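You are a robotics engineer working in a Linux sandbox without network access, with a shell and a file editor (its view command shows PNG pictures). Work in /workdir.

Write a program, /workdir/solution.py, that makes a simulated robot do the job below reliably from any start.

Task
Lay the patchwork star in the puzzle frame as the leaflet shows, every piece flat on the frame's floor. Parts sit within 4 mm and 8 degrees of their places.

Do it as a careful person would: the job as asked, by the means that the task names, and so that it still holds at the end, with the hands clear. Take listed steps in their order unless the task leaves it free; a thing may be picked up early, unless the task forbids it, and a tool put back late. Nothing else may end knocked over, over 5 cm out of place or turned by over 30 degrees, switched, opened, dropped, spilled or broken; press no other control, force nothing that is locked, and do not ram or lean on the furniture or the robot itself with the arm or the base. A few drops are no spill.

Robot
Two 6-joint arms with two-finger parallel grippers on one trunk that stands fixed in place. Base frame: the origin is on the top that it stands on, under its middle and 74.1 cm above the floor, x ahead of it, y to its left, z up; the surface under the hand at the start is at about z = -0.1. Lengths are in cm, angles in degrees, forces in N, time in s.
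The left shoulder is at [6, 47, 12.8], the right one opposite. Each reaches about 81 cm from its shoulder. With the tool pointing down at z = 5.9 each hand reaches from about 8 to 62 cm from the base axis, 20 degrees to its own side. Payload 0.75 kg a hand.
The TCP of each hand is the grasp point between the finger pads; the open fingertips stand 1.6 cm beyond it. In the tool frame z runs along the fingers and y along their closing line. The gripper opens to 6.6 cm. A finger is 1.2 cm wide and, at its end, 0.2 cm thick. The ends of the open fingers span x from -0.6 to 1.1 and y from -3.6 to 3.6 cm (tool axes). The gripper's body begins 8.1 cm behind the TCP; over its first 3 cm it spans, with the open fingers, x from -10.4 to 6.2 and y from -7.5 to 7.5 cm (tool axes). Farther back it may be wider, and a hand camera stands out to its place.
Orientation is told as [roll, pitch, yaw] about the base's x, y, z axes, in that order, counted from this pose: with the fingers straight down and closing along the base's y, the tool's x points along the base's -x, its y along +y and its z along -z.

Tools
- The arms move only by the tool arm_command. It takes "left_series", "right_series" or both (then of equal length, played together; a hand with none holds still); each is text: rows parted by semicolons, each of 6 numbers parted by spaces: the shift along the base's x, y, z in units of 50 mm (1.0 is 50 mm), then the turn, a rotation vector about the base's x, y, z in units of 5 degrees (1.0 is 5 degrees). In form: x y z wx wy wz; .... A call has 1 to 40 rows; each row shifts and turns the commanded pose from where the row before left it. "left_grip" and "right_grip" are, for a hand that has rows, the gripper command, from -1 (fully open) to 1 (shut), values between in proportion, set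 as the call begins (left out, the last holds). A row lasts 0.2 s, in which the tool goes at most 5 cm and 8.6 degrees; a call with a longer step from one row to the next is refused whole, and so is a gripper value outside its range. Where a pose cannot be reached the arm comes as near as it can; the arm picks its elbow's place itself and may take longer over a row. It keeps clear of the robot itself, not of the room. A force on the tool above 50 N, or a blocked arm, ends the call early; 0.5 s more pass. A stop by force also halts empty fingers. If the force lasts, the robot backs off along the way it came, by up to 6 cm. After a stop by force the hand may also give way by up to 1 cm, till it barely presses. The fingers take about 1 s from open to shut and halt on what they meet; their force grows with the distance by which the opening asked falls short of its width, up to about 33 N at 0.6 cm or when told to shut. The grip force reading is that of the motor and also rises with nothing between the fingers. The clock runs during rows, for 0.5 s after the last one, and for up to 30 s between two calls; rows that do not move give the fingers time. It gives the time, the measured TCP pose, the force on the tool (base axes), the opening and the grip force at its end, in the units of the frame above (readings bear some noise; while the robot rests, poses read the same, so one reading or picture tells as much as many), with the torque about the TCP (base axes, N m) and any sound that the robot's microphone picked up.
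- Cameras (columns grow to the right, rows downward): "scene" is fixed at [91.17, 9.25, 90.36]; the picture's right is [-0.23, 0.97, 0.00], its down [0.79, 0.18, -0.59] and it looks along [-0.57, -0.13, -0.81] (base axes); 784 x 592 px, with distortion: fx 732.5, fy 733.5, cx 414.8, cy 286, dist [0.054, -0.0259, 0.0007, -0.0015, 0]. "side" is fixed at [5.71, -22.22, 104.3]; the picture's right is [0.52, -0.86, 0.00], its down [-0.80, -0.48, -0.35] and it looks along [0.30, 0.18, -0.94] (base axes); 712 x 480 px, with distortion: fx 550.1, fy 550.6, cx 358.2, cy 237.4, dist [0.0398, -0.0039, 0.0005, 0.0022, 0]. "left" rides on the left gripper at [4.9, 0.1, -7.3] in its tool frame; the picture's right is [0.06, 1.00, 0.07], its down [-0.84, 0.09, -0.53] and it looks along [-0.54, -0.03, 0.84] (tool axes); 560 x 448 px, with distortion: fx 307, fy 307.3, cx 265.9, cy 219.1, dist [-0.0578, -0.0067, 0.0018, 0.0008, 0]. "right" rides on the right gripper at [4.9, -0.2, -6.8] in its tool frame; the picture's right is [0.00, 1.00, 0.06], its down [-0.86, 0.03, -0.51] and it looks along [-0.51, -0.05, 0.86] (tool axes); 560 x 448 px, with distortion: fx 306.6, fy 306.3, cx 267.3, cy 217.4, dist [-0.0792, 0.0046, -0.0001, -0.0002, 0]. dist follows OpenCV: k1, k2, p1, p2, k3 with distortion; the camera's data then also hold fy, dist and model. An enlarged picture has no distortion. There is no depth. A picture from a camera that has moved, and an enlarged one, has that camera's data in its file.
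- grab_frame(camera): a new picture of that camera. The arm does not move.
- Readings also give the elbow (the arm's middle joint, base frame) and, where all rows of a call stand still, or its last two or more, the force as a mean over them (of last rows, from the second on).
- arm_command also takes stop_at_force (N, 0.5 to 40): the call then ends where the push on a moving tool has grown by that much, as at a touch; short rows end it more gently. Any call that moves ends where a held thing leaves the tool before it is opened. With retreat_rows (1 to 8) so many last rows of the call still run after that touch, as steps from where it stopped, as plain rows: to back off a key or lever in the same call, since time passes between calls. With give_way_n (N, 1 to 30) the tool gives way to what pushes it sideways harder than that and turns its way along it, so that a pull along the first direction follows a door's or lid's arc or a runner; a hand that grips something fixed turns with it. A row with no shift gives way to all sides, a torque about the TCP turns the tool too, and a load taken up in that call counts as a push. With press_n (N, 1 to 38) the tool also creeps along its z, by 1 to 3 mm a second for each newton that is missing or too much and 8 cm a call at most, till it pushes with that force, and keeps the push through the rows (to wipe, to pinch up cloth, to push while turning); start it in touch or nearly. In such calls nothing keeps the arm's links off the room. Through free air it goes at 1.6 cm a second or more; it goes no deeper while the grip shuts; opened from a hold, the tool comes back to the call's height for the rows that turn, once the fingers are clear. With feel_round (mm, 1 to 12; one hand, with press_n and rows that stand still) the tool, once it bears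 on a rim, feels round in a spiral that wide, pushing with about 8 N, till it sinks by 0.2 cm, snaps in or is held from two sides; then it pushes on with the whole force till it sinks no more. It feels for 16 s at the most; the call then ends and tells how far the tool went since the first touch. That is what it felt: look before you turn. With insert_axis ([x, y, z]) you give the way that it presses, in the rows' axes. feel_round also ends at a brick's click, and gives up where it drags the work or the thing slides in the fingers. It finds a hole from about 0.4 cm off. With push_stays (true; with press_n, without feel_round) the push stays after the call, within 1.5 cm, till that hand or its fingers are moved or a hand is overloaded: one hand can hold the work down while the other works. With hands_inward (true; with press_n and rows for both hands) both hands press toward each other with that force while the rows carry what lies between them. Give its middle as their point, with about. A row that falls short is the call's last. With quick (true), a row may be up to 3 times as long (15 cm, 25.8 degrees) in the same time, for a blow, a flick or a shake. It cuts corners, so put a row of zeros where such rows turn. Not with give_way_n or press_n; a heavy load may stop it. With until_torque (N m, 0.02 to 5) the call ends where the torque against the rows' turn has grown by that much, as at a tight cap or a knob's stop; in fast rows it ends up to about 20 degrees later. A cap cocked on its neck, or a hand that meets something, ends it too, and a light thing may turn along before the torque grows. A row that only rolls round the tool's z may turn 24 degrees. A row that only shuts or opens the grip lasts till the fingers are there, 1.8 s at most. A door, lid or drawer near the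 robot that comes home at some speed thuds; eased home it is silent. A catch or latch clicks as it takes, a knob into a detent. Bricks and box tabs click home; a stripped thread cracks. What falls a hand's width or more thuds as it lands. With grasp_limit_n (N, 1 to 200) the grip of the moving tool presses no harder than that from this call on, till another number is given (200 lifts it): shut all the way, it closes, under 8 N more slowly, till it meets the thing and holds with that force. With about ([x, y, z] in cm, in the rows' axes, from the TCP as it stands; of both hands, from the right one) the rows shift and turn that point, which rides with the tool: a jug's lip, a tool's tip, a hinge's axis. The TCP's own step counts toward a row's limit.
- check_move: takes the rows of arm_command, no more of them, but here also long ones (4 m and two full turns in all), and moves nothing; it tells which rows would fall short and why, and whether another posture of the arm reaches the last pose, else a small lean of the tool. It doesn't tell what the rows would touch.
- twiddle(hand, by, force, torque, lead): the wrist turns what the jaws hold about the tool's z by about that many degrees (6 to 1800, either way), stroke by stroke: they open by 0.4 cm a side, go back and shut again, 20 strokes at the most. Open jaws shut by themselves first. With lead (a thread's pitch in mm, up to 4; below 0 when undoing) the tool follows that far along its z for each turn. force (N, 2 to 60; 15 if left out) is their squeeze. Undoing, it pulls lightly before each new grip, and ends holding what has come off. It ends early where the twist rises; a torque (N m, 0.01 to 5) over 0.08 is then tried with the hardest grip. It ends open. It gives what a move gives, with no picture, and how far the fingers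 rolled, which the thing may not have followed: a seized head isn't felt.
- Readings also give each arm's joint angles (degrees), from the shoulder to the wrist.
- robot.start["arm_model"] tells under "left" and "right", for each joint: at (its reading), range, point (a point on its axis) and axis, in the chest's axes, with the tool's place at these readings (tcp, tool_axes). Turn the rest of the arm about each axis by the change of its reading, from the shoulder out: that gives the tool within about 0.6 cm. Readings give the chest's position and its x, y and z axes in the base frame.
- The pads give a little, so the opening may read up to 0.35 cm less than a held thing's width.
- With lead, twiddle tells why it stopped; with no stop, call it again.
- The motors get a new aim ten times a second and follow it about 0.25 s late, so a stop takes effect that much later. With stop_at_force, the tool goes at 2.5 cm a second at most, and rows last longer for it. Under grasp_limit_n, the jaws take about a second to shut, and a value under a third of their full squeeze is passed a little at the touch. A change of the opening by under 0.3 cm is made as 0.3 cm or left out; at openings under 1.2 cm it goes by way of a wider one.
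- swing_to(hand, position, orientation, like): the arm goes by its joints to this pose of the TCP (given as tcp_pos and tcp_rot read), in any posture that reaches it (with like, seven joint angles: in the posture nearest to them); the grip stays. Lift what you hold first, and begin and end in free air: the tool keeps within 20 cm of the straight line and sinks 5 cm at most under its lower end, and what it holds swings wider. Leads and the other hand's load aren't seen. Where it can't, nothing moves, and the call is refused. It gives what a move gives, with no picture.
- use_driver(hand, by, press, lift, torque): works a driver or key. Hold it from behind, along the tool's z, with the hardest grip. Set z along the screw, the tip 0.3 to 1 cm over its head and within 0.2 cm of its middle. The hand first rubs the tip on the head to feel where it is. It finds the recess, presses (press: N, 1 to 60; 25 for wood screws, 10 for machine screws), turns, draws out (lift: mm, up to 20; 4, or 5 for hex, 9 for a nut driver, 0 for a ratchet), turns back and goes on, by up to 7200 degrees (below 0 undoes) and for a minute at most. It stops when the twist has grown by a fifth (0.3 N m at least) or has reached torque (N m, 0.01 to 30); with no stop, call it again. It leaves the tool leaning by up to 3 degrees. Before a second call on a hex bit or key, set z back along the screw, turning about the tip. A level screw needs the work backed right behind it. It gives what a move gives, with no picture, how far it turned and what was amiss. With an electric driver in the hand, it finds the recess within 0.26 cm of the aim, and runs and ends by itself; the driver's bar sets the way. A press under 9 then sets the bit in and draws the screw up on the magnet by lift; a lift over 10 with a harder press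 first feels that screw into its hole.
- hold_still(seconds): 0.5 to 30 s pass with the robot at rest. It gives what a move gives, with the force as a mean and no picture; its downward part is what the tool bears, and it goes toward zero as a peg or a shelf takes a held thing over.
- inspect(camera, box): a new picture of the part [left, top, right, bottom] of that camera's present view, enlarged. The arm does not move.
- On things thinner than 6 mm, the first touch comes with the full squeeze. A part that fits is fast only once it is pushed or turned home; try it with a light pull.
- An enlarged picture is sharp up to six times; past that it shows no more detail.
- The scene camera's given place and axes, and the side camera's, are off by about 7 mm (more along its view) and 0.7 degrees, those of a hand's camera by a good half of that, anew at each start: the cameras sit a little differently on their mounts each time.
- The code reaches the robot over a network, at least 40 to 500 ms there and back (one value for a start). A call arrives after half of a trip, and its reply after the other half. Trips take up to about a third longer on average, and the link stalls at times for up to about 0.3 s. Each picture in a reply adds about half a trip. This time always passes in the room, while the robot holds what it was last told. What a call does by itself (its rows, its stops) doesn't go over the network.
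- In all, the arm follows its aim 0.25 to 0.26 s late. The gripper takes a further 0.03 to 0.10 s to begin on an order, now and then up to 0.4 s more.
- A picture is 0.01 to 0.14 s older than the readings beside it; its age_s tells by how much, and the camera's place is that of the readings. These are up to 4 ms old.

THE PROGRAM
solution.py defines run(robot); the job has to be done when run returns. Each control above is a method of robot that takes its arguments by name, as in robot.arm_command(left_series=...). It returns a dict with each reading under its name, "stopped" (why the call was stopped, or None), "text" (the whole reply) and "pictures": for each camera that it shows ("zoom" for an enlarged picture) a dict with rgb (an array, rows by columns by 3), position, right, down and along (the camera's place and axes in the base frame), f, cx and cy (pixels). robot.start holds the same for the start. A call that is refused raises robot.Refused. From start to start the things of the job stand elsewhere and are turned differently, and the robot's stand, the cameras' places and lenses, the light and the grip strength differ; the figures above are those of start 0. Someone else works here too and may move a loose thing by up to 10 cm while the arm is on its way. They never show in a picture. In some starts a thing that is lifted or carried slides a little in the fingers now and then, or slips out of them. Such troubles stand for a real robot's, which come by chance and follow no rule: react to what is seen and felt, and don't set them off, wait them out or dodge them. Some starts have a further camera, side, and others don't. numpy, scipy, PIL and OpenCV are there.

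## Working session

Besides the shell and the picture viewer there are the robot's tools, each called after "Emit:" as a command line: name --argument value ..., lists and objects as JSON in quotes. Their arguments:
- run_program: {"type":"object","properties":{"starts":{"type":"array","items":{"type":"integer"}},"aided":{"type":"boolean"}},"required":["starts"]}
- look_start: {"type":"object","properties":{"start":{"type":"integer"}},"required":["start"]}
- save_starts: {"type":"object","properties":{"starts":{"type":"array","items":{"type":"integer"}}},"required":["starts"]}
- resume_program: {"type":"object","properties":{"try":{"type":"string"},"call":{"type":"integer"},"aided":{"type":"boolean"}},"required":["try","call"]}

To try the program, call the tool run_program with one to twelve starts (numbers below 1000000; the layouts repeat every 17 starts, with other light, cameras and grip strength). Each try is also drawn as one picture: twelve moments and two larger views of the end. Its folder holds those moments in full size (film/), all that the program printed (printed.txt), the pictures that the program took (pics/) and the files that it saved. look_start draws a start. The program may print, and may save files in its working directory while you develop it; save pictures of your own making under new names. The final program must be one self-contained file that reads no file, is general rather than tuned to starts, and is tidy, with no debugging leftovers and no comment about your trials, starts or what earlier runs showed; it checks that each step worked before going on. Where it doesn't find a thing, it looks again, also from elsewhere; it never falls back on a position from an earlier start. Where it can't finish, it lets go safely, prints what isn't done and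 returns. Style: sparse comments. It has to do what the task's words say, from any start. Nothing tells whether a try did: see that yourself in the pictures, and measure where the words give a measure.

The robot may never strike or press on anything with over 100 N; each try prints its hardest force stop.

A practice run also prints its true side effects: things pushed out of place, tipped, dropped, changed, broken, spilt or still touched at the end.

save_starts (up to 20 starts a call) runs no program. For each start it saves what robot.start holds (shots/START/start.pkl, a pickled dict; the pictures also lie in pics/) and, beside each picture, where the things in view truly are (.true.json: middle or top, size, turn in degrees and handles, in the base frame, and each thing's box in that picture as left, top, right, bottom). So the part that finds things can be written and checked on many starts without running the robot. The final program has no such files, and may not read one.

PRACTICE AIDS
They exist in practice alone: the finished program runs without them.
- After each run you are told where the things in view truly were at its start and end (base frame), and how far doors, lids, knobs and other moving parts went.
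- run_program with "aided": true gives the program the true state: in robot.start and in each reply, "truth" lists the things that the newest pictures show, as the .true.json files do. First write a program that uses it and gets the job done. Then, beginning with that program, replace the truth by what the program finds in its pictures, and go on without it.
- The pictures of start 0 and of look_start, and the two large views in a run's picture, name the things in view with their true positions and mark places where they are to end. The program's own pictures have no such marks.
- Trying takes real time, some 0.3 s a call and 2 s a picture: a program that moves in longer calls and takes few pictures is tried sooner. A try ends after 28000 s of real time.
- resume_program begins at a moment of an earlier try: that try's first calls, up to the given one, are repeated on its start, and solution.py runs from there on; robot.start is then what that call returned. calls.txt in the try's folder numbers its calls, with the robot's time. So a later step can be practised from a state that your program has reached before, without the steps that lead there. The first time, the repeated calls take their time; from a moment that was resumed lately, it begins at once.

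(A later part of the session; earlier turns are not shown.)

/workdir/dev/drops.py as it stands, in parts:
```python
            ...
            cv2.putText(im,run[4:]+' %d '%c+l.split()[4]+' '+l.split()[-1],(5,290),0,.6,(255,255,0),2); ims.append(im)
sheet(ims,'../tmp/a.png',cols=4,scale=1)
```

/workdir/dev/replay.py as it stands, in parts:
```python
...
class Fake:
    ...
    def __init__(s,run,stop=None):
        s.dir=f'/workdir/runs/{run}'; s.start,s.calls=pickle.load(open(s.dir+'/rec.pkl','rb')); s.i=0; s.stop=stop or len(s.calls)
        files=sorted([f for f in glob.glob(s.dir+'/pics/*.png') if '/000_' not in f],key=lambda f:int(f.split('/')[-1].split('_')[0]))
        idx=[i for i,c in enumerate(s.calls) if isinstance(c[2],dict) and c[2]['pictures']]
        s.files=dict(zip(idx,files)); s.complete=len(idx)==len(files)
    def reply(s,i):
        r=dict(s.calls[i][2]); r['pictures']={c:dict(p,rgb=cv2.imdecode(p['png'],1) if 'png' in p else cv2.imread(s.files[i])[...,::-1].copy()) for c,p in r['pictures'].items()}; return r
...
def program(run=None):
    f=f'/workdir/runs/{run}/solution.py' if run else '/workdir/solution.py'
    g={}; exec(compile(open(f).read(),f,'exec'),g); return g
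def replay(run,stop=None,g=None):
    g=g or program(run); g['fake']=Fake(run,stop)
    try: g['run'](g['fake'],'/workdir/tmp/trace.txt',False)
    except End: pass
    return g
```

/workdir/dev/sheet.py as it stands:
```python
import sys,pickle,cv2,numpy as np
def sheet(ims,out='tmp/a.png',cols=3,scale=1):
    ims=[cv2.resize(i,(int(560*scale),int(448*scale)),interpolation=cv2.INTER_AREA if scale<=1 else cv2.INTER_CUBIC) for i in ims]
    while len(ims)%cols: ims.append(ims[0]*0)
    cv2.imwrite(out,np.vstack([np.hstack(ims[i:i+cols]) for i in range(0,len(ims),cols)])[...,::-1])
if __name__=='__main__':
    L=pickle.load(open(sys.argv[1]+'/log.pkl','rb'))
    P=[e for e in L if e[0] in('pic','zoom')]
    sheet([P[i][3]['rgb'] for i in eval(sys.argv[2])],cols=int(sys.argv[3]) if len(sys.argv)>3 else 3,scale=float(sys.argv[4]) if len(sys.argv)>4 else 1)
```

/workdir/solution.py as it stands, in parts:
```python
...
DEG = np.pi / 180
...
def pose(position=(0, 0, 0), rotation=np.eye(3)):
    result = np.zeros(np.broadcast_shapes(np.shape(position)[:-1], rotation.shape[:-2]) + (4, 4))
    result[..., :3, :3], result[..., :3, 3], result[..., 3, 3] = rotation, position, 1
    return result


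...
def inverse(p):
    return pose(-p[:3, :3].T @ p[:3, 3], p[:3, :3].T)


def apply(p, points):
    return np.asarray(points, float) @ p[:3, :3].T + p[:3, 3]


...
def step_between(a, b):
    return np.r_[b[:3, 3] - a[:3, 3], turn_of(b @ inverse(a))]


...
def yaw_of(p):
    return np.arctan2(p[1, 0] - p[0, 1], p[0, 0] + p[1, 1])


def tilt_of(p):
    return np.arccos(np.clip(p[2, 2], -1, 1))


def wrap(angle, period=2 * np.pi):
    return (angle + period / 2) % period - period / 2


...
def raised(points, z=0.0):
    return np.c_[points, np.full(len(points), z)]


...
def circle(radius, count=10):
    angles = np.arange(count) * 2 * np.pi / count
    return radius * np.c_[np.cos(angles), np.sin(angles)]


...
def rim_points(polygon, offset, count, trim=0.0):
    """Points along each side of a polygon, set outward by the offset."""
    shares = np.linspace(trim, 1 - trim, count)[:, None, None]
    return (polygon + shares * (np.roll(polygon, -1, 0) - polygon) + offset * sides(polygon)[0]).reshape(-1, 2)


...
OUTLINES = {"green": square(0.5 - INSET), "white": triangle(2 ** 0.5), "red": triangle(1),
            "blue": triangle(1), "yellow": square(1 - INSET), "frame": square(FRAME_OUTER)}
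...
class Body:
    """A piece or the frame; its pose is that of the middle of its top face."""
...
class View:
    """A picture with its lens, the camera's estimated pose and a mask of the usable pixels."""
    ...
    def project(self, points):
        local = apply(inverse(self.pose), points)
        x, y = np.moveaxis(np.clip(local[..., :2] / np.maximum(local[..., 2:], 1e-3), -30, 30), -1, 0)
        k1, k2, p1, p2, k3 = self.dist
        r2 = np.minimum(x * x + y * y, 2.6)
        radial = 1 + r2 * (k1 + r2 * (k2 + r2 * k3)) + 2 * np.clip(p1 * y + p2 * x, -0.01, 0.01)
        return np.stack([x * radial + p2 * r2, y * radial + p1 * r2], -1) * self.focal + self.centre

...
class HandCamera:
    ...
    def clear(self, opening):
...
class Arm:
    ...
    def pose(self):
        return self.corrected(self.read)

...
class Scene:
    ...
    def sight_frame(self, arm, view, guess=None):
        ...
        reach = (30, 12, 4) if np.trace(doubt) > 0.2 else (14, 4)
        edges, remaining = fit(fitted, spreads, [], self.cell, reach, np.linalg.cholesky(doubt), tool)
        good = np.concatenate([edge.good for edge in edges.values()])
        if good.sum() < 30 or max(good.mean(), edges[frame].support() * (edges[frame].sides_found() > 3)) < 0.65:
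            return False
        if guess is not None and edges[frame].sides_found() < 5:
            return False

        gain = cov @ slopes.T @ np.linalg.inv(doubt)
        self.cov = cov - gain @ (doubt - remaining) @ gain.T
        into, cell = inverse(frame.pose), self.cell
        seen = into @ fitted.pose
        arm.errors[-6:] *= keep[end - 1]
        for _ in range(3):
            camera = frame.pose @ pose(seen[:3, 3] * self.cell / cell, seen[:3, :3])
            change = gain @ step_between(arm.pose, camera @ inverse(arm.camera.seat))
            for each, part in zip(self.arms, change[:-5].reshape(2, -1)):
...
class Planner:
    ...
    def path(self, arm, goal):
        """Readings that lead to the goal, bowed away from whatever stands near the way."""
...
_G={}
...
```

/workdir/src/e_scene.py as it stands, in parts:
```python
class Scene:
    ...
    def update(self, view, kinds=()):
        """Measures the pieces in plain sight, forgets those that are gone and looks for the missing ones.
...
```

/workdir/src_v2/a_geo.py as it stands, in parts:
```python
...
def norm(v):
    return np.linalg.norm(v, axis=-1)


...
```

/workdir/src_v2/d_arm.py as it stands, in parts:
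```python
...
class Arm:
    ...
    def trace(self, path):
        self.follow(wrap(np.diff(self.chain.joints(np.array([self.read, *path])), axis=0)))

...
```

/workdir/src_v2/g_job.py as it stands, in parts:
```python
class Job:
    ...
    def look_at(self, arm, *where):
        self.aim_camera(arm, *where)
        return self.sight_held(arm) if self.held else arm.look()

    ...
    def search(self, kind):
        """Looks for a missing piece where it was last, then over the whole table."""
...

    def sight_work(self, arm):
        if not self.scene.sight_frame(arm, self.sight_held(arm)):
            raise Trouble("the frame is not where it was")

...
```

View /workdir/tmp/a.png

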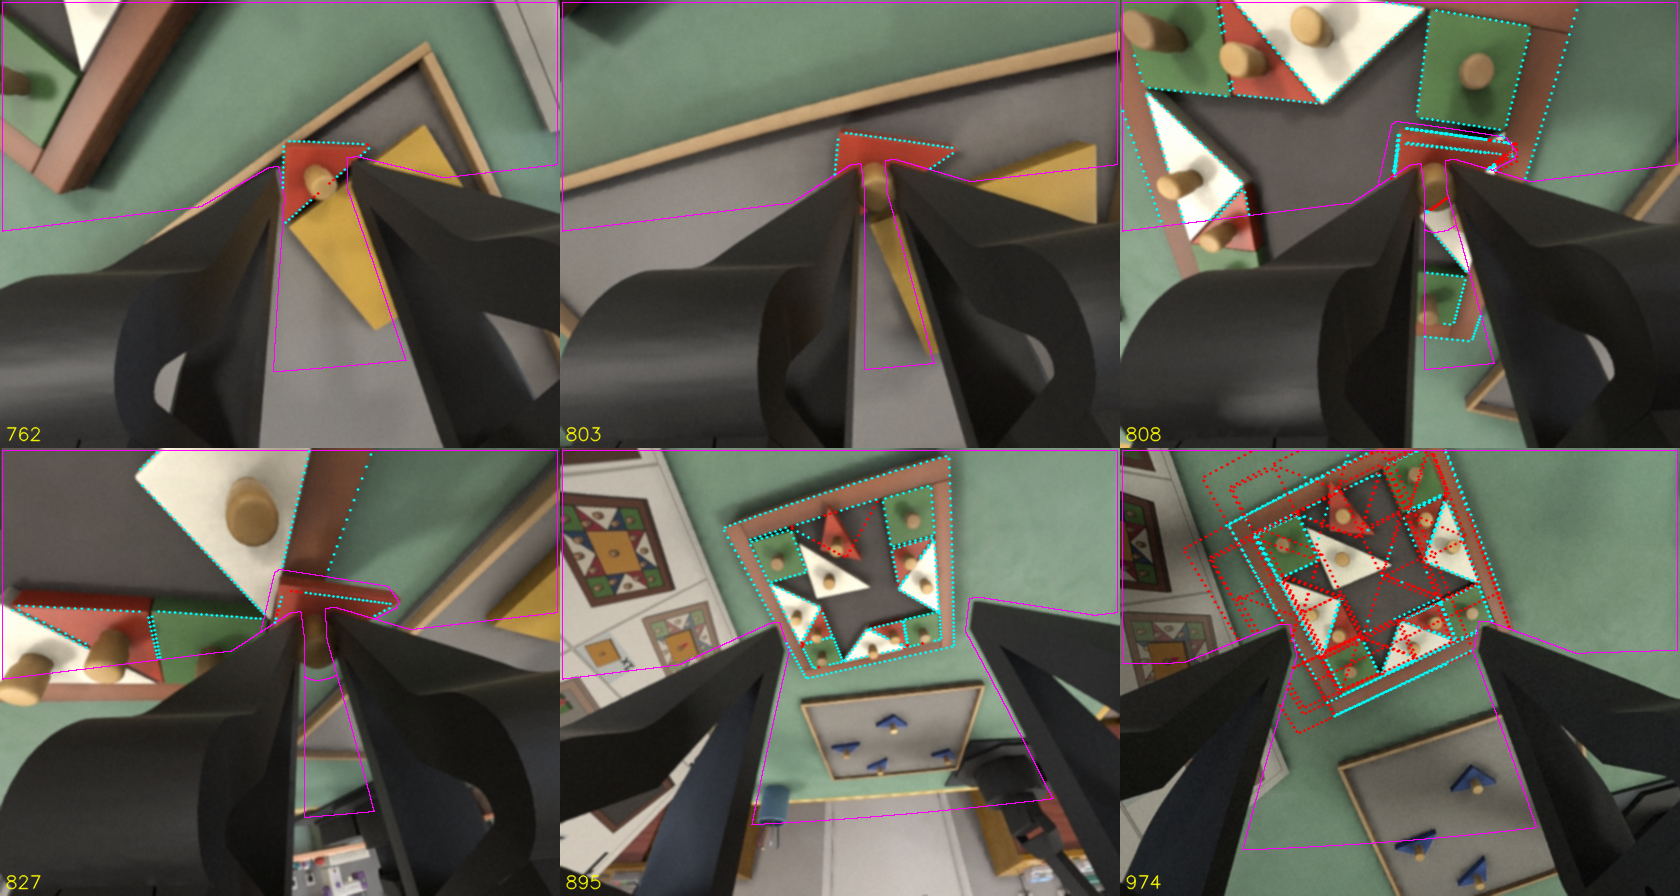

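```bash
cd /workdir && python - <<'EOF'
import glob,re,numpy as np
S=[]
for f in sorted(glob.glob('runs/01[4-8]*/trace.txt')):
    for l in open(f):
        m=re.search(r'\[(\d+) .*inhand sup ([\d.]+) n(\d+) sides (\d).*?\[([^\]]*)\] knob \[([^\]]*)\] axis \[([^\]]*)\]',l)
        if m:
            d=np.array(m[5].split(),float); S.append(float(m[2]))
            if np.linalg.norm(d[:3])>1.0 or np.linalg.norm(d[3:])>2.5 or float(m[2])<0.85: print(f.split('/')[1],l.strip()[:150])
print(len(S),np.percentile(S,[1,5,25,50]))
import pickle
s,c=pickle.load(open('runs/018_start18/rec.pkl','rb')); print(s['arm_model']['right']['range'])
EOF
```

```text
015_start4 [249 478s]   inhand sup 0.88 n66 sides 2 all 0.88 n66 [ 1.5  0.2  0.1  0.1 -0.  -4.7] knob [2.2 0.1 1.2] axis [-0.3 -0.1]
015_start4 [301 555s]   inhand sup 0.99 n67 sides 3 all 0.99 n67 [ 0.2  0.1  0.3  0.1  0.4 -3.3] knob [-0.5  0.2  1.6] axis [-0.8  0.6]
015_start4 [397 699s]   inhand sup 0.80 n65 sides 3 all 0.80 n65 [ 0.   0.1 -0.1 -0.  -0.   0.2] knob [-0.6 -0.1 -0.3] axis [-19.    0.2]
015_start4 [428 758s]   inhand sup 0.70 n37 sides 3 all 0.70 n37 [-0.2  0.1  0.1  0.1  0.1 -0.4] knob [-0.5 -0.1  1.6] axis [-0.5 -0.1]
015_start4 [487 856s]   inhand sup 0.91 n46 sides 2 all 0.91 n46 [-1.7 -1.  -0.3  0.1  0.1 -0.1] knob [-0.9 -0.9 -1.2] axis [ 9.8 -0.4]
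016_start0 [170 402s]   inhand sup 1.00 n57 sides 4 all 1.00 n57 [ 1.7 -0.7 -1.1 -2.  -2.7  3.8] knob [ 1.7 -0.7 -2.4] axis [ 2.4 -2.5]
016_start0 [623 1296s]   inhand sup 0.87 n39 sides 2 all 0.87 n39 [1.2 1.  1.  2.2 0.8 0.7] knob [2.6 0.7 0.8] axis [-1.4  1.7]
016_start12 [173 426s]   inhand sup 0.84 n62 sides 3 all 0.84 n62 [ 1.3  0.   0.3  0.  -0.2 -0.1] knob [0.7 0.1 0.6] axis [ 9.9 -0. ]
016_start12 [298 685s]   inhand sup 0.95 n58 sides 2 all 0.95 n58 [ 0.9 -0.9  0.1 -0.  -0.  -0.8] knob [ 0.1 -1.3  0.3] axis [-0.4 -0.5]
016_start12 [301 689s]   inhand sup 1.00 n56 sides 2 all 1.00 n56 [-0.9  0.8 -0.1  0.   0.1 -0.1] knob [-0.8 -0.5  0.2] axis [-0.5 -0.4]
016_start12 [429 944s]   inhand sup 0.92 n63 sides 3 all 0.92 n63 [ 0.5  0.1  0.4  0.1  0.2 -3.4] knob [ 0.3 -0.3  0.4] axis [-10.    0.8]
016_start12 [536 1158s]   inhand sup 0.98 n41 sides 2 all 0.98 n41 [ 2.1 -0.6  0.4 -0.  -0.  -0.3] knob [2.7 0.1 0.4] axis [ 9.6 -1. ]
016_start12 [787 1742s]   inhand sup 0.83 n36 sides 2 all 0.83 n36 [-0.2  0.1 -0.   0.1  0.  -0.6] knob [-1.   0.5 -0.5] axis [9.9 0.5]
016_start13 [144 358s]   inhand sup 0.85 n55 sides 3 all 0.85 n55 [ 1.2 -0.3  0.2  0.  -0.1 -0.2] knob [ 1.3 -0.   0.7] axis [9.6 0. ]
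016_start13 [222 514s]   inhand sup 0.83 n63 sides 3 all 0.83 n63 [ 0.1  0.  -0.  -0.  -0.1  0.2] knob [-0.9  0.  -0.2] axis [0.6 0.5]
016_start13 [592 1300s]   inhand sup 1.00 n37 sides 3 all 1.00 n37 [-1.9 -1.1  5.5  6.6  3.6  2.7] knob [-3.2  0.6  5.7] axis [-4.4  5.7]
016_start14 [186 398s]   inhand sup 0.84 n55 sides 4 all 0.84 n55 [ 0.3  0.5 -0.1  0.3 -0.2 -1.4] knob [ 0.3  0.1 -0.8] axis [ 9.9 -0.4]
016_start14 [564 1118s]   inhand sup 0.90 n42 sides 3 all 0.90 n42 [ 2.3  0.8 -2.8 -1.5 -0.6 -0.5] knob [ 2.5  0.2 -4.1] axis [10.6 -0.7]
016_start15 [404 751s]   inhand sup 0.96 n67 sides 3 all 0.96 n67 [ 0.2  0.1  0.5  0.8  0.1 -3.7] knob [ 0.9  0.2 -0.7] axis [0.2 0.5]
016_start15 [505 927s]   inhand sup 0.98 n46 sides 2 all 0.98 n46 [ 2.9 -0.  -0.2  0.1 -0.2  0.9] knob [ 3.4 -0.1 -0.4] axis [-8.7 -0.8]
016_start15 [508 931s]   inhand sup 0.82 n45 sides 2 all 0.82 n45 [-1.4  0.5  0.1  0.   0.1  0.1] knob [ 2.   0.4 -0.3] axis [-8.8 -0.7]
016_start15 [538 988s]   inhand sup 1.00 n42 sides 3 all 1.00 n42 [ 0.6 -0.   0.   0.1 -0.  -2.8] knob [ 0.8 -0.3 -1.3] axis [-0.6 -0.8]
016_start15 [788 1487s]   inhand sup 1.00 n44 sides 2 all 1.00 n44 [ 0.9  0.   0.1  0.1 -0.1 -3.6] knob [1.5 0.2 0.8] axis [-0.6 -0.3]
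016_start4 [224 467s]   inhand sup 1.00 n53 sides 2 all 1.00 n53 [ 0.9 -0.7  0.  -0.  -0.  -0.1] knob [-0.5 -0.9  0.1] axis [-0.8 -0.2]
016_start4 [228 472s]   inhand sup 0.94 n52 sides 2 all 0.94 n52 [-0.8  0.7 -0.   0.   0.1  0. ] knob [-1.3 -0.2  0.1] axis [-0.9 -0.2]
016_start4 [331 650s]   inhand sup 0.87 n67 sides 3 all 0.87 n67 [ 1.   0.5  0.4  0.8 -0.1  2.6] knob [ 1.1  0.3 -0.2] axis [-19.2   0.3]
016_start4 [377 742s]   inhand sup 1.00 n42 sides 3 all 1.00 n42 [-0.3  0.1  0.7  1.7  1.1 -6.7] knob [-0.1 -0.  -0.3] axis [-1.3  1.2]
016_start4 [651 1284s]   inhand sup 0.89 n45 sides 3 all 0.89 n45 [ 0.3 -0.2 -0.  -0.2  0.1 -2.9] knob [-0.7  0.4  0.7] axis [-9.6  0.5]
016_start4 [778 1518s]   inhand sup 0.99 n110 sides 4 all 0.99 n110 [0.3 0.1 2.8 0.2 0.  3.3] knob [-0.7 -0.1  3. ] axis [-9.3  0.1]
017_start1 [232 452s]   inhand sup 0.90 n71 sides 2 all 0.90 n71 [1.5 0.7 1.1 0.4 4.9 0.8] knob [1.4 0.5 1.6] axis [-14.1   0.2]
017_start1 [431 828s]   inhand sup 0.83 n65 sides 2 all 0.83 n65 [ 1.9  0.4  0.3 -0.1 -0.1 -0.3] knob [2.4 0.5 0.9] axis [10.  -0.8]
017_start1 [434 832s]   inhand sup 0.83 n66 sides 2 all 0.83 n66 [ 0.2  0.2 -0.  -0.  -0.  -0.1] knob [2.6 0.7 0.9] axis [10.  -0.8]
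017_start1 [582 1087s]   inhand sup 0.98 n41 sides 2 all 0.98 n41 [ 2.5  0.2  0.2  0.  -0.1 -0.5] knob [ 2.6 -0.  -0.4] axis [ 0.1 -0.4]
017_start1 [817 1495s]   inhand sup 0.97 n37 sides 3 all 0.97 n37 [ 1.9 -0.2 -0.9  0.5 -1.2  0.7] knob [ 1.4 -0.  -1.4] axis [11.   0.6]
017_start10 [367 740s]   inhand sup 0.80 n91 sides 2 all 0.80 n91 [ 1.  -0.4 -0.1  0.1 -0.   0.1] knob [-0.  -0.7  0.1] axis [10.  -0.4]
017_start10 [613 1216s]   inhand sup 0.84 n44 sides 3 all 0.84 n44 [ 2.6 -0.8 -3.2  1.6 -1.   0.9] knob [ 3.4  0.2 -3.4] axis [10.9  2.2]
017_start10 [718 1406s]   inhand sup 0.96 n52 sides 2 all 0.96 n52 [ 1.7 -0.6 -0.2 -0.  -0.1  0.2] knob [ 2.6 -0.7  0.5] axis [-9.7 -0.2]
017_start16 [256 592s]   inhand sup 0.92 n60 sides 3 all 0.92 n60 [ 0.3  0.1  0.3  0.5 -0.   2.8] knob [ 0.4 -0.1 -0.2] axis [-9.8 -0.5]
017_start16 [472 987s]   inhand sup 1.00 n36 sides 3 all 1.00 n36 [-0.  -0.1  0.3 -0.8 -0.4  7.2] knob [ 0.4 -0.4  0.5] axis [ 0.1 -1.7]
017_start16 [498 1052s]   inhand sup 0.91 n32 sides 2 all 0.91 n32 [ 0.7  1.   0.   0.1 -0.   0.5] knob [-1.6  0.8 -1.9] axis [-0.4 -0.1]
017_start16 [677 1439s]   inhand sup 0.94 n35 sides 3 all 0.94 n35 [-0.4 -0.   0.   1.  -0.  -3.1] knob [ 0.1 -0.1 -0.2] axis [18.7 -0.7]
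017_start17 [384 726s]   inhand sup 1.00 n69 sides 3 all 1.00 n69 [-0.4  1.   0.4  0.4  0.2 -0. ] knob [-0.6  0.2  0.4] axis [-19.3   0.1]
017_start17 [656 1232s]   inhand sup 1.00 n37 sides 3 all 1.00 n37 [-1.2 -0.5  4.6  2.3 -0.3  2.2] knob [-1.6  1.1  5. ] axis [0.4 2.8]
017_start17 [733 1354s]   inhand sup 0.97 n36 sides 3 all 0.97 n36 [ 0.1 -1.4 -0.1 -0.2 -0.   0.3] knob [-0.6 -1.   0.5] axis [ 0.3 -1.1]
017_start17 [805 1486s]   inhand sup 0.90 n50 sides 3 all 0.90 n50 [ 1.2 -0.3  0.1 -0.  -0.1 -0.1] knob [ 0.5 -0.4  0.4] axis [9.1 0.1]
017_start2 [110 270s]   inhand sup 0.84 n64 sides 3 all 0.84 n64 [ 1.5  0.9 -0.1 -0.2 -0.3  0.2] knob [ 1.   1.2 -0.3] axis [ 0.6 -0.7]
017_start2 [113 274s]   inhand sup 0.84 n64 sides 3 all 0.84 n64 [ 0.1 -0.  -0.2 -0.2 -0.2  0. ] knob [ 1.1  1.1 -0.5] axis [ 0.8 -0.8]
017_start2 [147 340s]   inhand sup 1.00 n51 sides 3 all 1.00 n51 [-0.2  0.1  0.  -0.1 -0.   2.5] knob [-0.3 -0.3 -0.9] axis [-0.1  0.3]
017_start2 [418 851s]   inhand sup 0.95 n38 sides 3 all 0.95 n38 [-0.2  0.4 -0.1 -0.3  0.   3. ] knob [-1.5 -0.4 -0.4] axis [ 0.  -0.2]
017_start2 [496 994s]   inhand sup 0.82 n39 sides 3 all 0.82 n39 [ 0.2 -0.1  0.   0.1 -0.  -0.3] knob [0.9 0.4 1.1] axis [9.6 0. ]
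017_start2 [570 1124s]   inhand sup 1.00 n39 sides 3 all 1.00 n39 [ 0.   0.  -0.1 -0.3  0.   3.1] knob [ 0.1 -0.7 -1.3] axis [-0.1 -0.8]
017_start3 [419 831s]   inhand sup 0.97 n37 sides 3 all 0.97 n37 [ 0.5  1.2 -0.1  0.2 -0.1 -0.1] knob [ 0.2  0.5 -0.9] axis [0.2 0.1]
017_start3 [560 1086s]   inhand sup 0.90 n40 sides 2 all 0.90 n40 [ 0.3 -1.2 -0.1 -0.2 -0.  -0.3] knob [-0.3 -0.6 -0.4] axis [0.4 0.5]
017_start5 [320 693s]   inhand sup 1.00 n62 sides 3 all 1.00 n62 [-5.8 -0.9  2.7  6.8 -6.4  2.5] knob [-2.8  1.4  0.7] axis [6.2 6.6]
017_start5 [331 710s]   inhand sup 0.95 n65 sides 3 all 0.95 n65 [ -0.5  -0.1   0.2  -6.1 -10.1  -3.3] knob [-1.3 -0.1  1.2] axis [16.3 -0. ]
017_start5 [436 892s]   inhand sup 0.93 n86 sides 3 all 0.93 n86 [ 4.1 -0.1 -4.3 -0.4  0.   0.1] knob [ 3.6 -0.2 -4.7] axis [9.8 0.2]
017_start5 [524 1061s]   inhand sup 0.94 n52 sides 3 all 0.94 n52 [ 2.7 -0.3 -3.3 -0.2 -0.7 -0.3] knob [ 3.3 -0.2 -3.3] axis [20.7  0.5]
017_start5 [915 1844s]   inhand sup 1.00 n112 sides 4 all 1.00 n112 [-1.3 -0.1  0.3  0.   0.6  0.1] knob [-1.9  0.1 -0.6] axis [-0.3  0.5]
017_start6 [257 520s]   inhand sup 0.98 n53 sides 2 all 0.98 n53 [ 1.1 -0.2 -0.  -0.  -0.1 -0.2] knob [ 0.3 -0.4  0.3] axis [-0.2 -0.4]
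017_start6 [291 576s]   inhand sup 0.96 n57 sides 3 all 0.96 n57 [ 0.4  0.2  0.2 -0.2  0.1  3.4] knob [ 0.  -0.1  0.3] axis [ 0.1 -0.5]
017_start6 [325 630s]   inhand sup 0.82 n57 sides 2 all 0.82 n57 [-0.1  0.1 -0.   0.  -0.   0. ] knob [-0.8  0.2  0.9] axis [ 0.2 -0.1]
017_start6 [370 703s]   inhand sup 0.84 n62 sides 3 all 0.84 n62 [ 1.2 -0.1 -0.9 -1.6 -3.8 -7.5] knob [ 2.5 -0.5 -1.1] axis [12.6 -3. ]
017_start6 [374 711s]   inhand sup 0.84 n62 sides 3 all 0.84 n62 [-0. -0. -0.  0. -0. -0.] knob [ 2.5 -0.6 -1.1] axis [12.6 -3. ]
017_start6 [637 1205s]   inhand sup 0.88 n41 sides 3 all 0.88 n41 [ 2.4 -1.2 -3.3  1.6 -1.2  0.9] knob [ 3.7 -0.5 -4.3] axis [10.9  2.7]
017_start6 [778 1496s]   inhand sup 0.90 n40 sides 3 all 0.90 n40 [-0.3  0.3 -0.3 -0.6  0.1  4.2] knob [-0.2  0.  -0.7] axis [ 0.3 -0.6]
017_start7 [290 627s]   inhand sup 0.89 n56 sides 3 all 0.89 n56 [ 0.6  0.5 -2.1  2.5  4.3 -0.1] knob [-0.   1.  -1.6] axis [-4.9  2.2]
017_start7 [440 911s]   inhand sup 0.89 n37 sides 2 all 0.89 n37 [ 0.8 -1.1  0.  -0.  -0.  -0.3] knob [ 1.1 -0.9 -0.1] axis [-0.5 -0.6]
017_start7 [697 1404s]   inhand sup 0.82 n33 sides 2 all 0.82 n33 [ 0.1 -0.  -0.  -0.   0.   0.2] knob [-1.4  1.4 -0.1] axis [0.1 0.1]
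017_start7 [735 1469s]   inhand sup 0.99 n111 sides 4 all 0.99 n111 [ 0.9 -0.5 -0.3 -0.1 -0.8  0. ] knob [ 0.6 -0.4 -0.8] axis [-8.2  0.1]
017_start7 [742 1477s]   inhand sup 1.00 n109 sides 4 all 1.00 n109 [-1.   0.5  0.1 -0.4 -0.4  0.1] knob [-0.2  0.  -0.8] axis [-7.5 -0.3]
017_start8 [143 309s]   inhand sup 1.00 n62 sides 4 all 1.00 n62 [ 0.3  0.1  0.6  0.4  0.  -4.1] knob [ 0.6 -0.6 -0.1] axis [-0.7  0.2]
017_start8 [177 387s]   inhand sup 0.95 n62 sides 4 all 0.95 n62 [ 1.  -0.5  0.1 -0.1 -0.4  0.2] knob [ 1.8  0.1 -0.6] axis [9.1 0.4]
017_start8 [409 836s]   inhand sup 0.94 n68 sides 3 all 0.94 n68 [ 0.3 -0.2 -0.2 -0.5  0.2  3.3] knob [-0.2 -0.2 -1.5] axis [-0.4 -1.3]
017_start8 [732 1391s]   inhand sup 0.95 n43 sides 3 all 0.95 n43 [ 0.6 -1.1 -0.1 -0.3 -0.1 -0.3] knob [ 0.4 -0.6 -1.1] axis [-0.8 -0.7]
017_start8 [807 1512s]   inhand sup 0.92 n48 sides 3 all 0.92 n48 [ 2.8 -0.8 -2.9  1.   0.4  0.7] knob [ 2.3  0.  -2.8] axis [9.9 1.9]
017_start9 [177 372s]   inhand sup 1.00 n50 sides 4 all 1.00 n50 [-0.  -0.3  0.   1.  -0.  -2.9] knob [-0.7 -0.4 -0.2] axis [19.5  0.1]
017_start9 [638 1202s]   inhand sup 1.00 n46 sides 3 all 1.00 n46 [ 0.1  0.1  0.1  0.5 -0.1  4.1] knob [-1.1  0.  -0.2] axis [-9.  -0.1]
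017_start9 [760 1408s]   inhand sup 0.85 n34 sides 2 all 0.85 n34 [ 0.7  1.4  0.   0.1 -0.  -1.4] knob [-0.   0.5  0. ] axis [-0.3 -0.4]
017_start9 [763 1412s]   inhand sup 0.83 n36 sides 2 all 0.83 n36 [ 0.2  0.2  0.   0.  -0.  -0.7] knob [0.2 0.7 0.1] axis [-0.2 -0.4]
018_start18 [496 995s]   inhand sup 0.96 n80 sides 3 all 0.96 n80 [ 3.  -0.4 -3.3  0.9 -0.6 -0.2] knob [ 4.1 -0.2 -4.6] axis [10.4  0.1]
018_start18 [652 1280s]   inhand sup 0.82 n40 sides 2 all 0.82 n40 [-0.1  0.2 -0.   0.  -0.  -0.2] knob [ 0.5  0.3 -1.2] axis [ 0.  -0.3]
018_start18 [808 1626s]   inhand sup 0.81 n37 sides 2 all 0.81 n37 [-0.4 -1.4 -0.9  9.1 26.1  6.6] knob [-4.3 -0.2  0.2] axis [-16.4   7.6]
018_start23 [77 215s]   inhand sup 0.95 n66 sides 4 all 0.95 n66 [-0.6  1.  -0.1  0.  -0.1  0.1] knob [ 0.4  0.3 -0.7] axis [ 0.3 -0.2]
018_start23 [258 536s]   inhand sup 0.81 n53 sides 4 all 0.81 n53 [ 1.  -0.7  0.2  0.3  0.2 -1.8] knob [-0.6 -0.8 -0.8] axis [ 9.7 -0.4]
018_start23 [261 540s]   inhand sup 0.83 n53 sides 4 all 0.83 n53 [ 0.3  0.7 -0.2  0.2 -0.2 -1.9] knob [-0.2 -0.1 -1. ] axis [ 9.9 -0.5]
018_start23 [348 697s]   inhand sup 0.31 n71 sides 3 all 0.31 n71 [ 0.1  0.  -0.1 -0.1  0.  -0.2] knob [0.6 0.1 1.2] axis [-0.   0.2]
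018_start23 [388 764s]   inhand sup 0.93 n71 sides 2 all 0.93 n71 [ 3.3 -0.3 -3.6 -1.2 -1.7  0.5] knob [ 4.5 -0.3 -3.6] axis [ 1.3 -0.3]
018_start23 [455 886s]   inhand sup 0.81 n63 sides 3 all 0.81 n63 [ 0.7  0.   0.   0.2 -0.1 -0.9] knob [ 0.7  0.3 -0.7] axis [10.4  0. ]
018_start23 [458 890s]   inhand sup 0.72 n61 sides 3 all 0.72 n61 [-0.8 -0.   0.1 -0.4 -0.1  0.7] knob [-0.1  0.3 -0.7] axis [10.5 -0.2]
018_start24 [98 282s]   inhand sup 0.85 n68 sides 3 all 0.85 n68 [ 1.3  0.7 -0.  -0.  -0.2  0. ] knob [ 2.   0.8 -0.5] axis [-0.3 -0.5]
808 [0.82   0.87   0.9675 1.    ]
[[-175.0, 175.0], [-104.0, 70.0], [0.0, 0.0], [2.0, 178.0], [-175.0, 175.0], [-105.0, 126.0], [-175.0, 175.0]]
```

```bash
cd /workdir/dev && cat > surp.py <<'EOF'
import sys,glob
from replay import *
for run in sys.argv[1:]:
    f=f'/workdir/runs/{run}/solution.py'; t=open(f).read()
    t=t.replace("        gain = cov @ slopes.T","        _m=step_between(arm.pose,fitted.pose@inverse(arm.camera.seat)); _S.append((_m@np.linalg.solve(doubt,_m),len(_G['rec'].calls)))\n        gain = cov @ slopes.T")
    g={'_S':[]}; exec(compile(t,f,'exec'),g); replay(run,None,g); S=sorted(g['_S'])
    print(run,'median %.1f'%S[len(S)//2][0],[(round(a),b) for a,b in S[-7:]])
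EOF
(python surp.py 018_start18 017_start5 017_start11 | grep median & python surp.py 017_start1 017_start3 017_start7 | grep median; wait)
```

```text
017_start1 median 1.1 [(3, 292), (4, 17), (4, 122), (4, 102), (5, 612), (7, 547), (8, 834)]
017_start3 median 0.9 [(4, 113), (4, 134), (4, 455), (5, 23), (5, 99), (6, 506), (6, 202)]
017_start7 median 0.8 [(3, 130), (4, 98), (4, 623), (4, 113), (5, 40), (6, 466), (10, 374)]
018_start18 median 0.8 [(5, 396), (6, 304), (9, 976), (14, 827), (14, 907), (23, 897), (62, 895)]
017_start5 median 1.4 [(8, 271), (8, 94), (11, 41), (13, 546), (14, 356), (15, 331), (22, 320)]
017_start11 median 0.7 [(2, 358), (2, 536), (2, 136), (2, 196), (2, 78), (2, 252), (3, 41)]
```

```bash
cd /workdir/dev && cat > heldcases.py <<'EOF'
"""collects the inputs of every sight_held with the true pose of the held piece"""
import sys,glob
from replay import *
for run in sys.argv[1:]:
    g=program(run); C=[]; J=g['Job']; S=g['Scene']; hook=g['_hook']; inv=g['inverse']; st={}
    oldlook=g['Arm'].look
    def look(s):
        v=oldlook(s); st['v']=v; st['pose']=s.pose; st['clear']=np.packbits(v.clear>0.5); st['call']=g['fake'].i; return v
    g['Arm'].look=look
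    def case(s,arm,first):
        v=st['v']; C.append(dict(run=run,call=st['call'],first=first,kind=s.held.kind,held=s.held.pose,cell=s.scene.cell,seat=arm.camera.seat,grey=v.grey,clear=st['clear'],tool=arm.pose,opening=arm.opening,true=None))
    hook(J,'take',after=lambda s,m,r,p:case(s,p.arm,True))
    hook(J,'sight_held',after=lambda s,m,r,arm:case(s,arm,False))
    def work(s,m,r,arm):
        T=[g['_tbody'](t) for t in g['_G']['rec'].truth if t['name'] in g['_KIND']]; F=[t for t in T if t.kind=='frame']; P=[t for t in T if t.kind==s.held.kind]
        if F and P:
            W=s.scene.frame.pose; f=F[0].pose; d=g['yaw_of'](W)-g['yaw_of'](f); f=f@g['flat'](0,0,0,d-g['wrap'](d,np.pi/2)); M=inv(arm.pose)@W@inv(f)
            p=min(P,key=lambda t:g['norm']((M@t.pose)[:3,3])); C[-1].update(true=M@p.pose,tilt=p.tilt,tool=arm.pose)
    hook(J,'sight_work',after=work)
    replay(run,None,g); pickle.dump(C,open(f'/workdir/tmp/held_{run}.pkl','wb'))
EOF
R=($(ls ../runs | grep -E '^01[678]')); (python heldcases.py ${R[@]:0:12} >/dev/null 2>../tmp/h1.err & python heldcases.py ${R[@]:12} > /dev/null 2>../tmp/h2.err; wait) ; ls ../tmp/held_* | wc -l; cat ../tmp/h?.err | tail -5
```

```text
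Still running in the background as job /tmp/bash_jobs.1000/0ceef7cd27b3 (pid 4686).
```

```bash
cd /workdir/dev && cat /tmp/bash_jobs.1000/0ceef7cd27b3/stdout; cat > heldev.py <<'EOF'
import sys,glob
from replay import *
sys.path.insert(0,'/workdir'); sys.dont_write_bytecode=True
from solution import *
from sheet import sheet
np.set_printoptions(precision=1,suppress=True,linewidth=200)
C=[c for f in sorted(glob.glob('/workdir/tmp/held_*.pkl')) for c in pickle.load(open(f,'rb'))]
F={}
def view(c):
    if c['run'] not in F: F.clear(); F[c['run']]=Fake(c['run'])
    v=View(next(iter(F[c['run']].reply(c['call']-1)['pictures'].values())),c['grey']); v.pose=c['tool']@c['seat']
    v.clear=np.unpackbits(c['clear'])[:v.clear.size].reshape(v.clear.shape).astype(np.float32); return v
def err(c,held):
    a,b=c['tool']@held,c['tool']@c['true']; d=(a[:3,3]-b[:3,3])*10
    return np.r_[norm(d[:2]),d[2],wrap(yaw_of(a)-yaw_of(b),Body(c['kind'],a).period)/DEG,tilt_of(a)/DEG-c['tilt']]
def crop(c,held,text=''):
    v=view(c); im=cv2.resize(np.clip(v.rgb,0,255).astype(np.uint8)[90:260,150:390],None,fx=2,fy=2,interpolation=cv2.INTER_CUBIC)
    for P,col in ((held,(0,255,255)),(c['true'],(255,0,255))):
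        if P is not None:
            for p in (v.project(apply(c['tool']@P,raised(rim_points(OUTLINES[c['kind']],0,9))*c['cell']))-[150,90]+.25)*2: cv2.circle(im,tuple(int(x) for x in p*16),20,col,-1,cv2.LINE_AA,4)
    cv2.putText(im,'%s %d %s'%(c['run'],c['call'],text),(3,333),0,.5,(255,255,0),1,cv2.LINE_AA); return im
if __name__=='__main__':
    T=[c for c in C if c['true'] is not None]; E=np.array([err(c,c['held']) for c in T])
    print(len(C),len(T)); print(np.percentile(np.abs(E),[50,90,97,99,100],axis=0))
    bad=np.argsort(-norm(E/[1,1.5,1.5,2]))[:12]
    sheet([crop(T[i],T[i]['held'],str(E[i])) for i in bad],'../tmp/a.png',cols=4,scale=1)
EOF
rm -f ../tmp/a.png; python heldev.py
```

```text
26
1254 745
[[  0.8   1.    0.3   0.4]
 [123.2  17.8   1.    0.8]
 [142.5  44.7   1.8   1.7]
 [256.   50.1  22.2   4.8]
 [317.3  56.4  39.8  25.6]]
```

View /workdir/tmp/a.png

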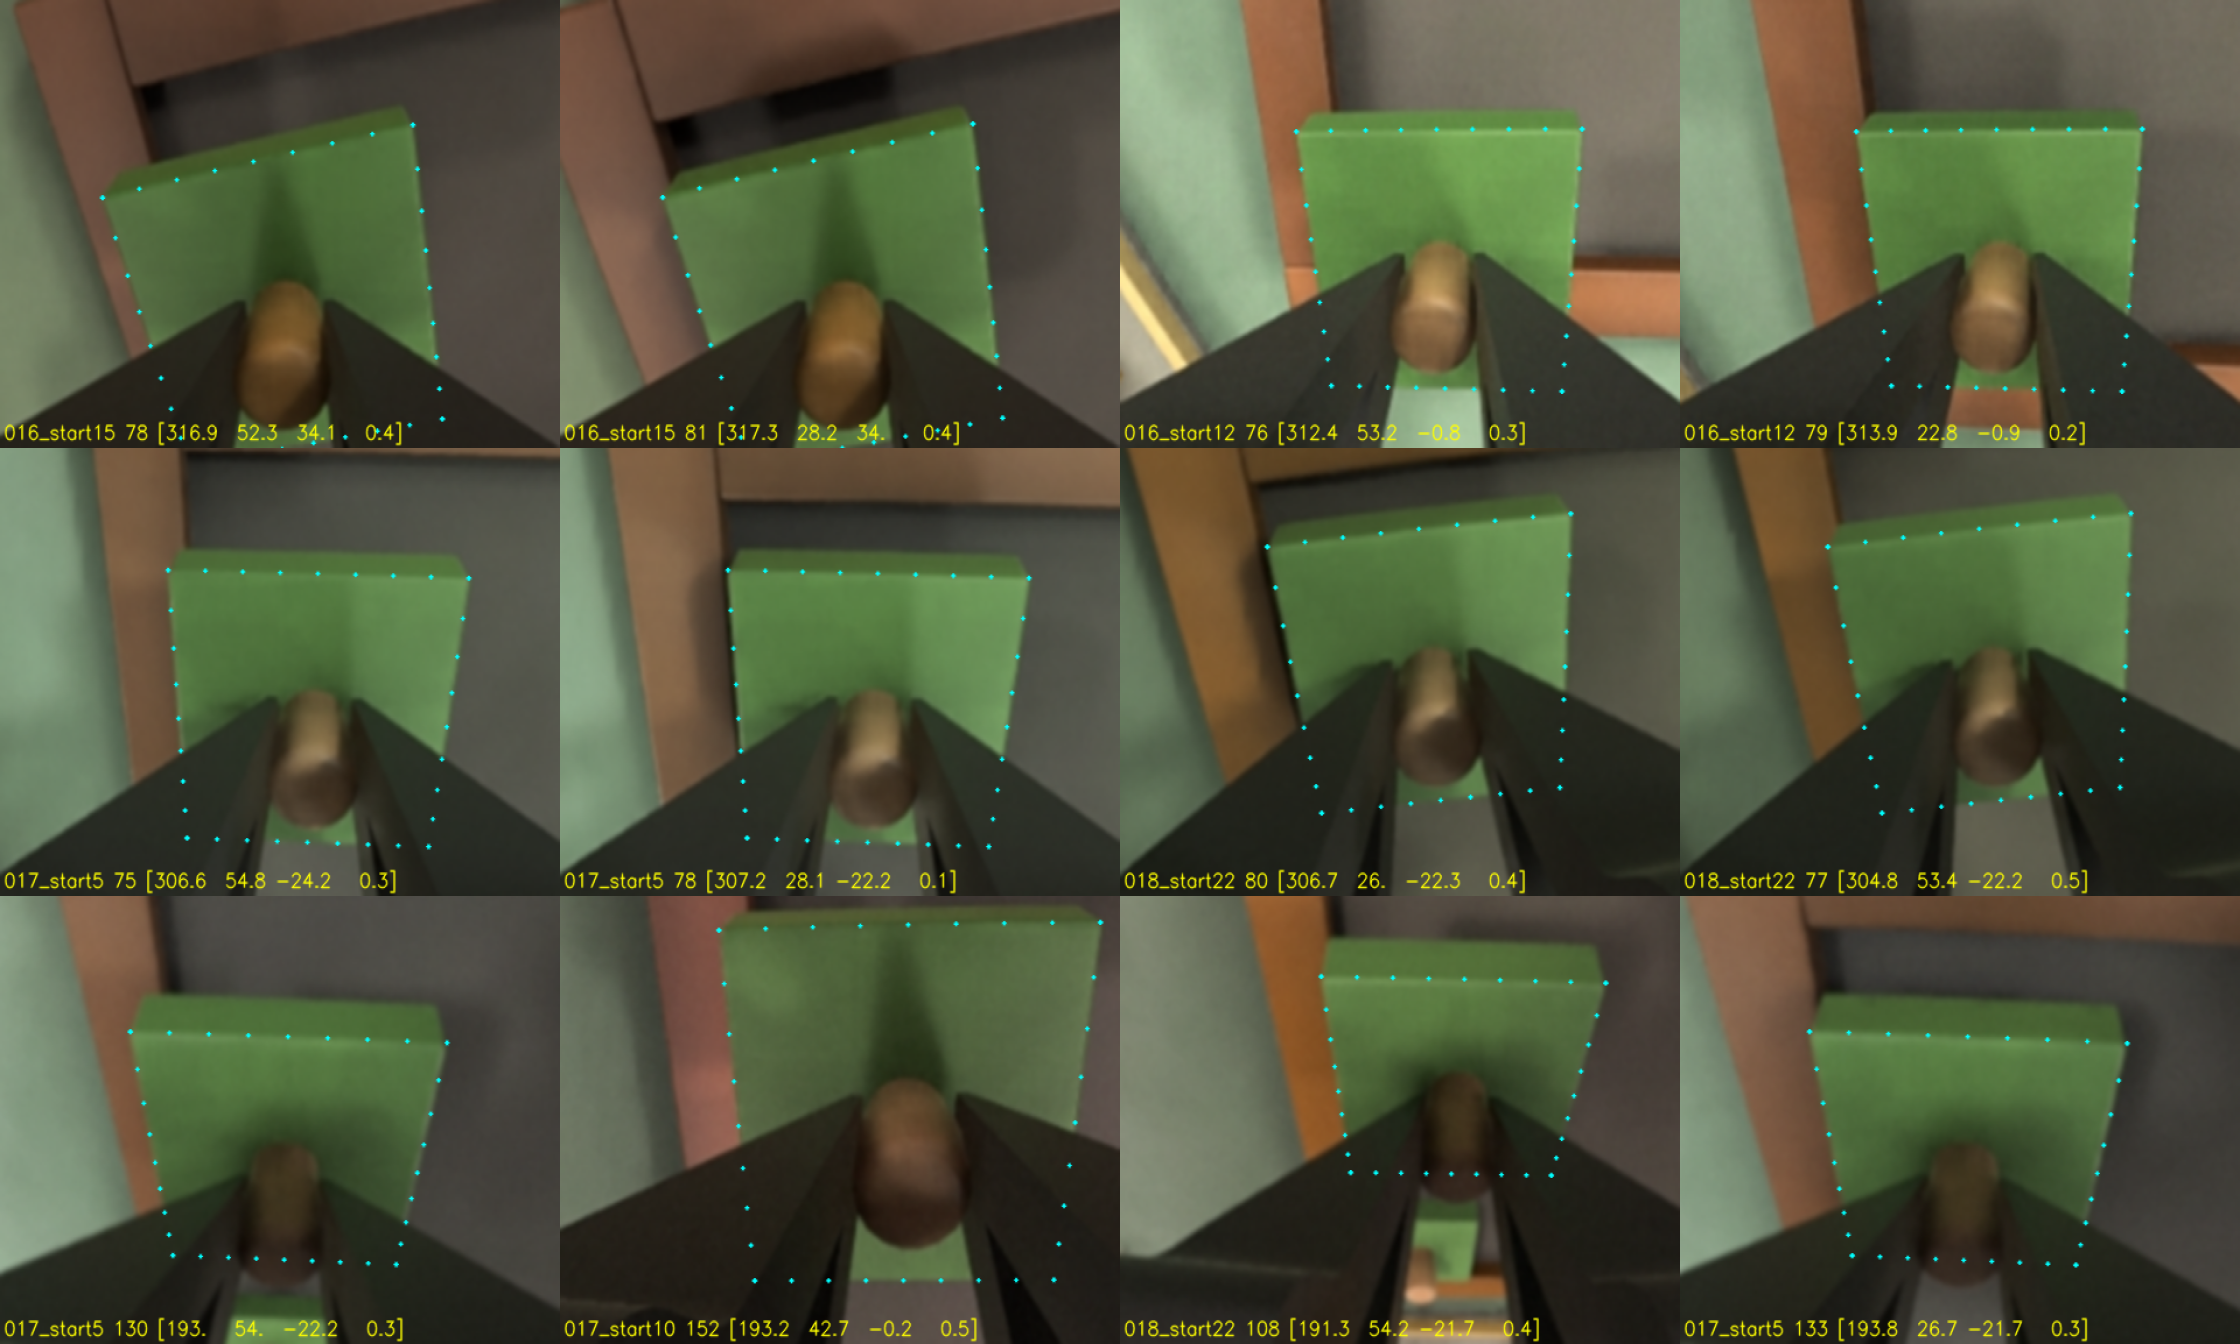

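```bash
cd /workdir/dev && sed -i "s/^F={}/for c in C:\n    if c['true'] is not None and norm(c['true'][:3,3])>5: c['true']=None\nF={}/; s/cols=4,scale=1)/cols=4,scale=0.75)/" heldev.py && rm -f ../tmp/a.png; python heldev.py
```

```text
1254 653
[[ 0.8  0.9  0.3  0.4]
 [ 1.6  2.   1.   0.8]
 [ 2.2  3.3  1.3  1.8]
 [ 3.3  4.7  1.9  5. ]
 [ 4.8  6.6  4.5 25.6]]
```

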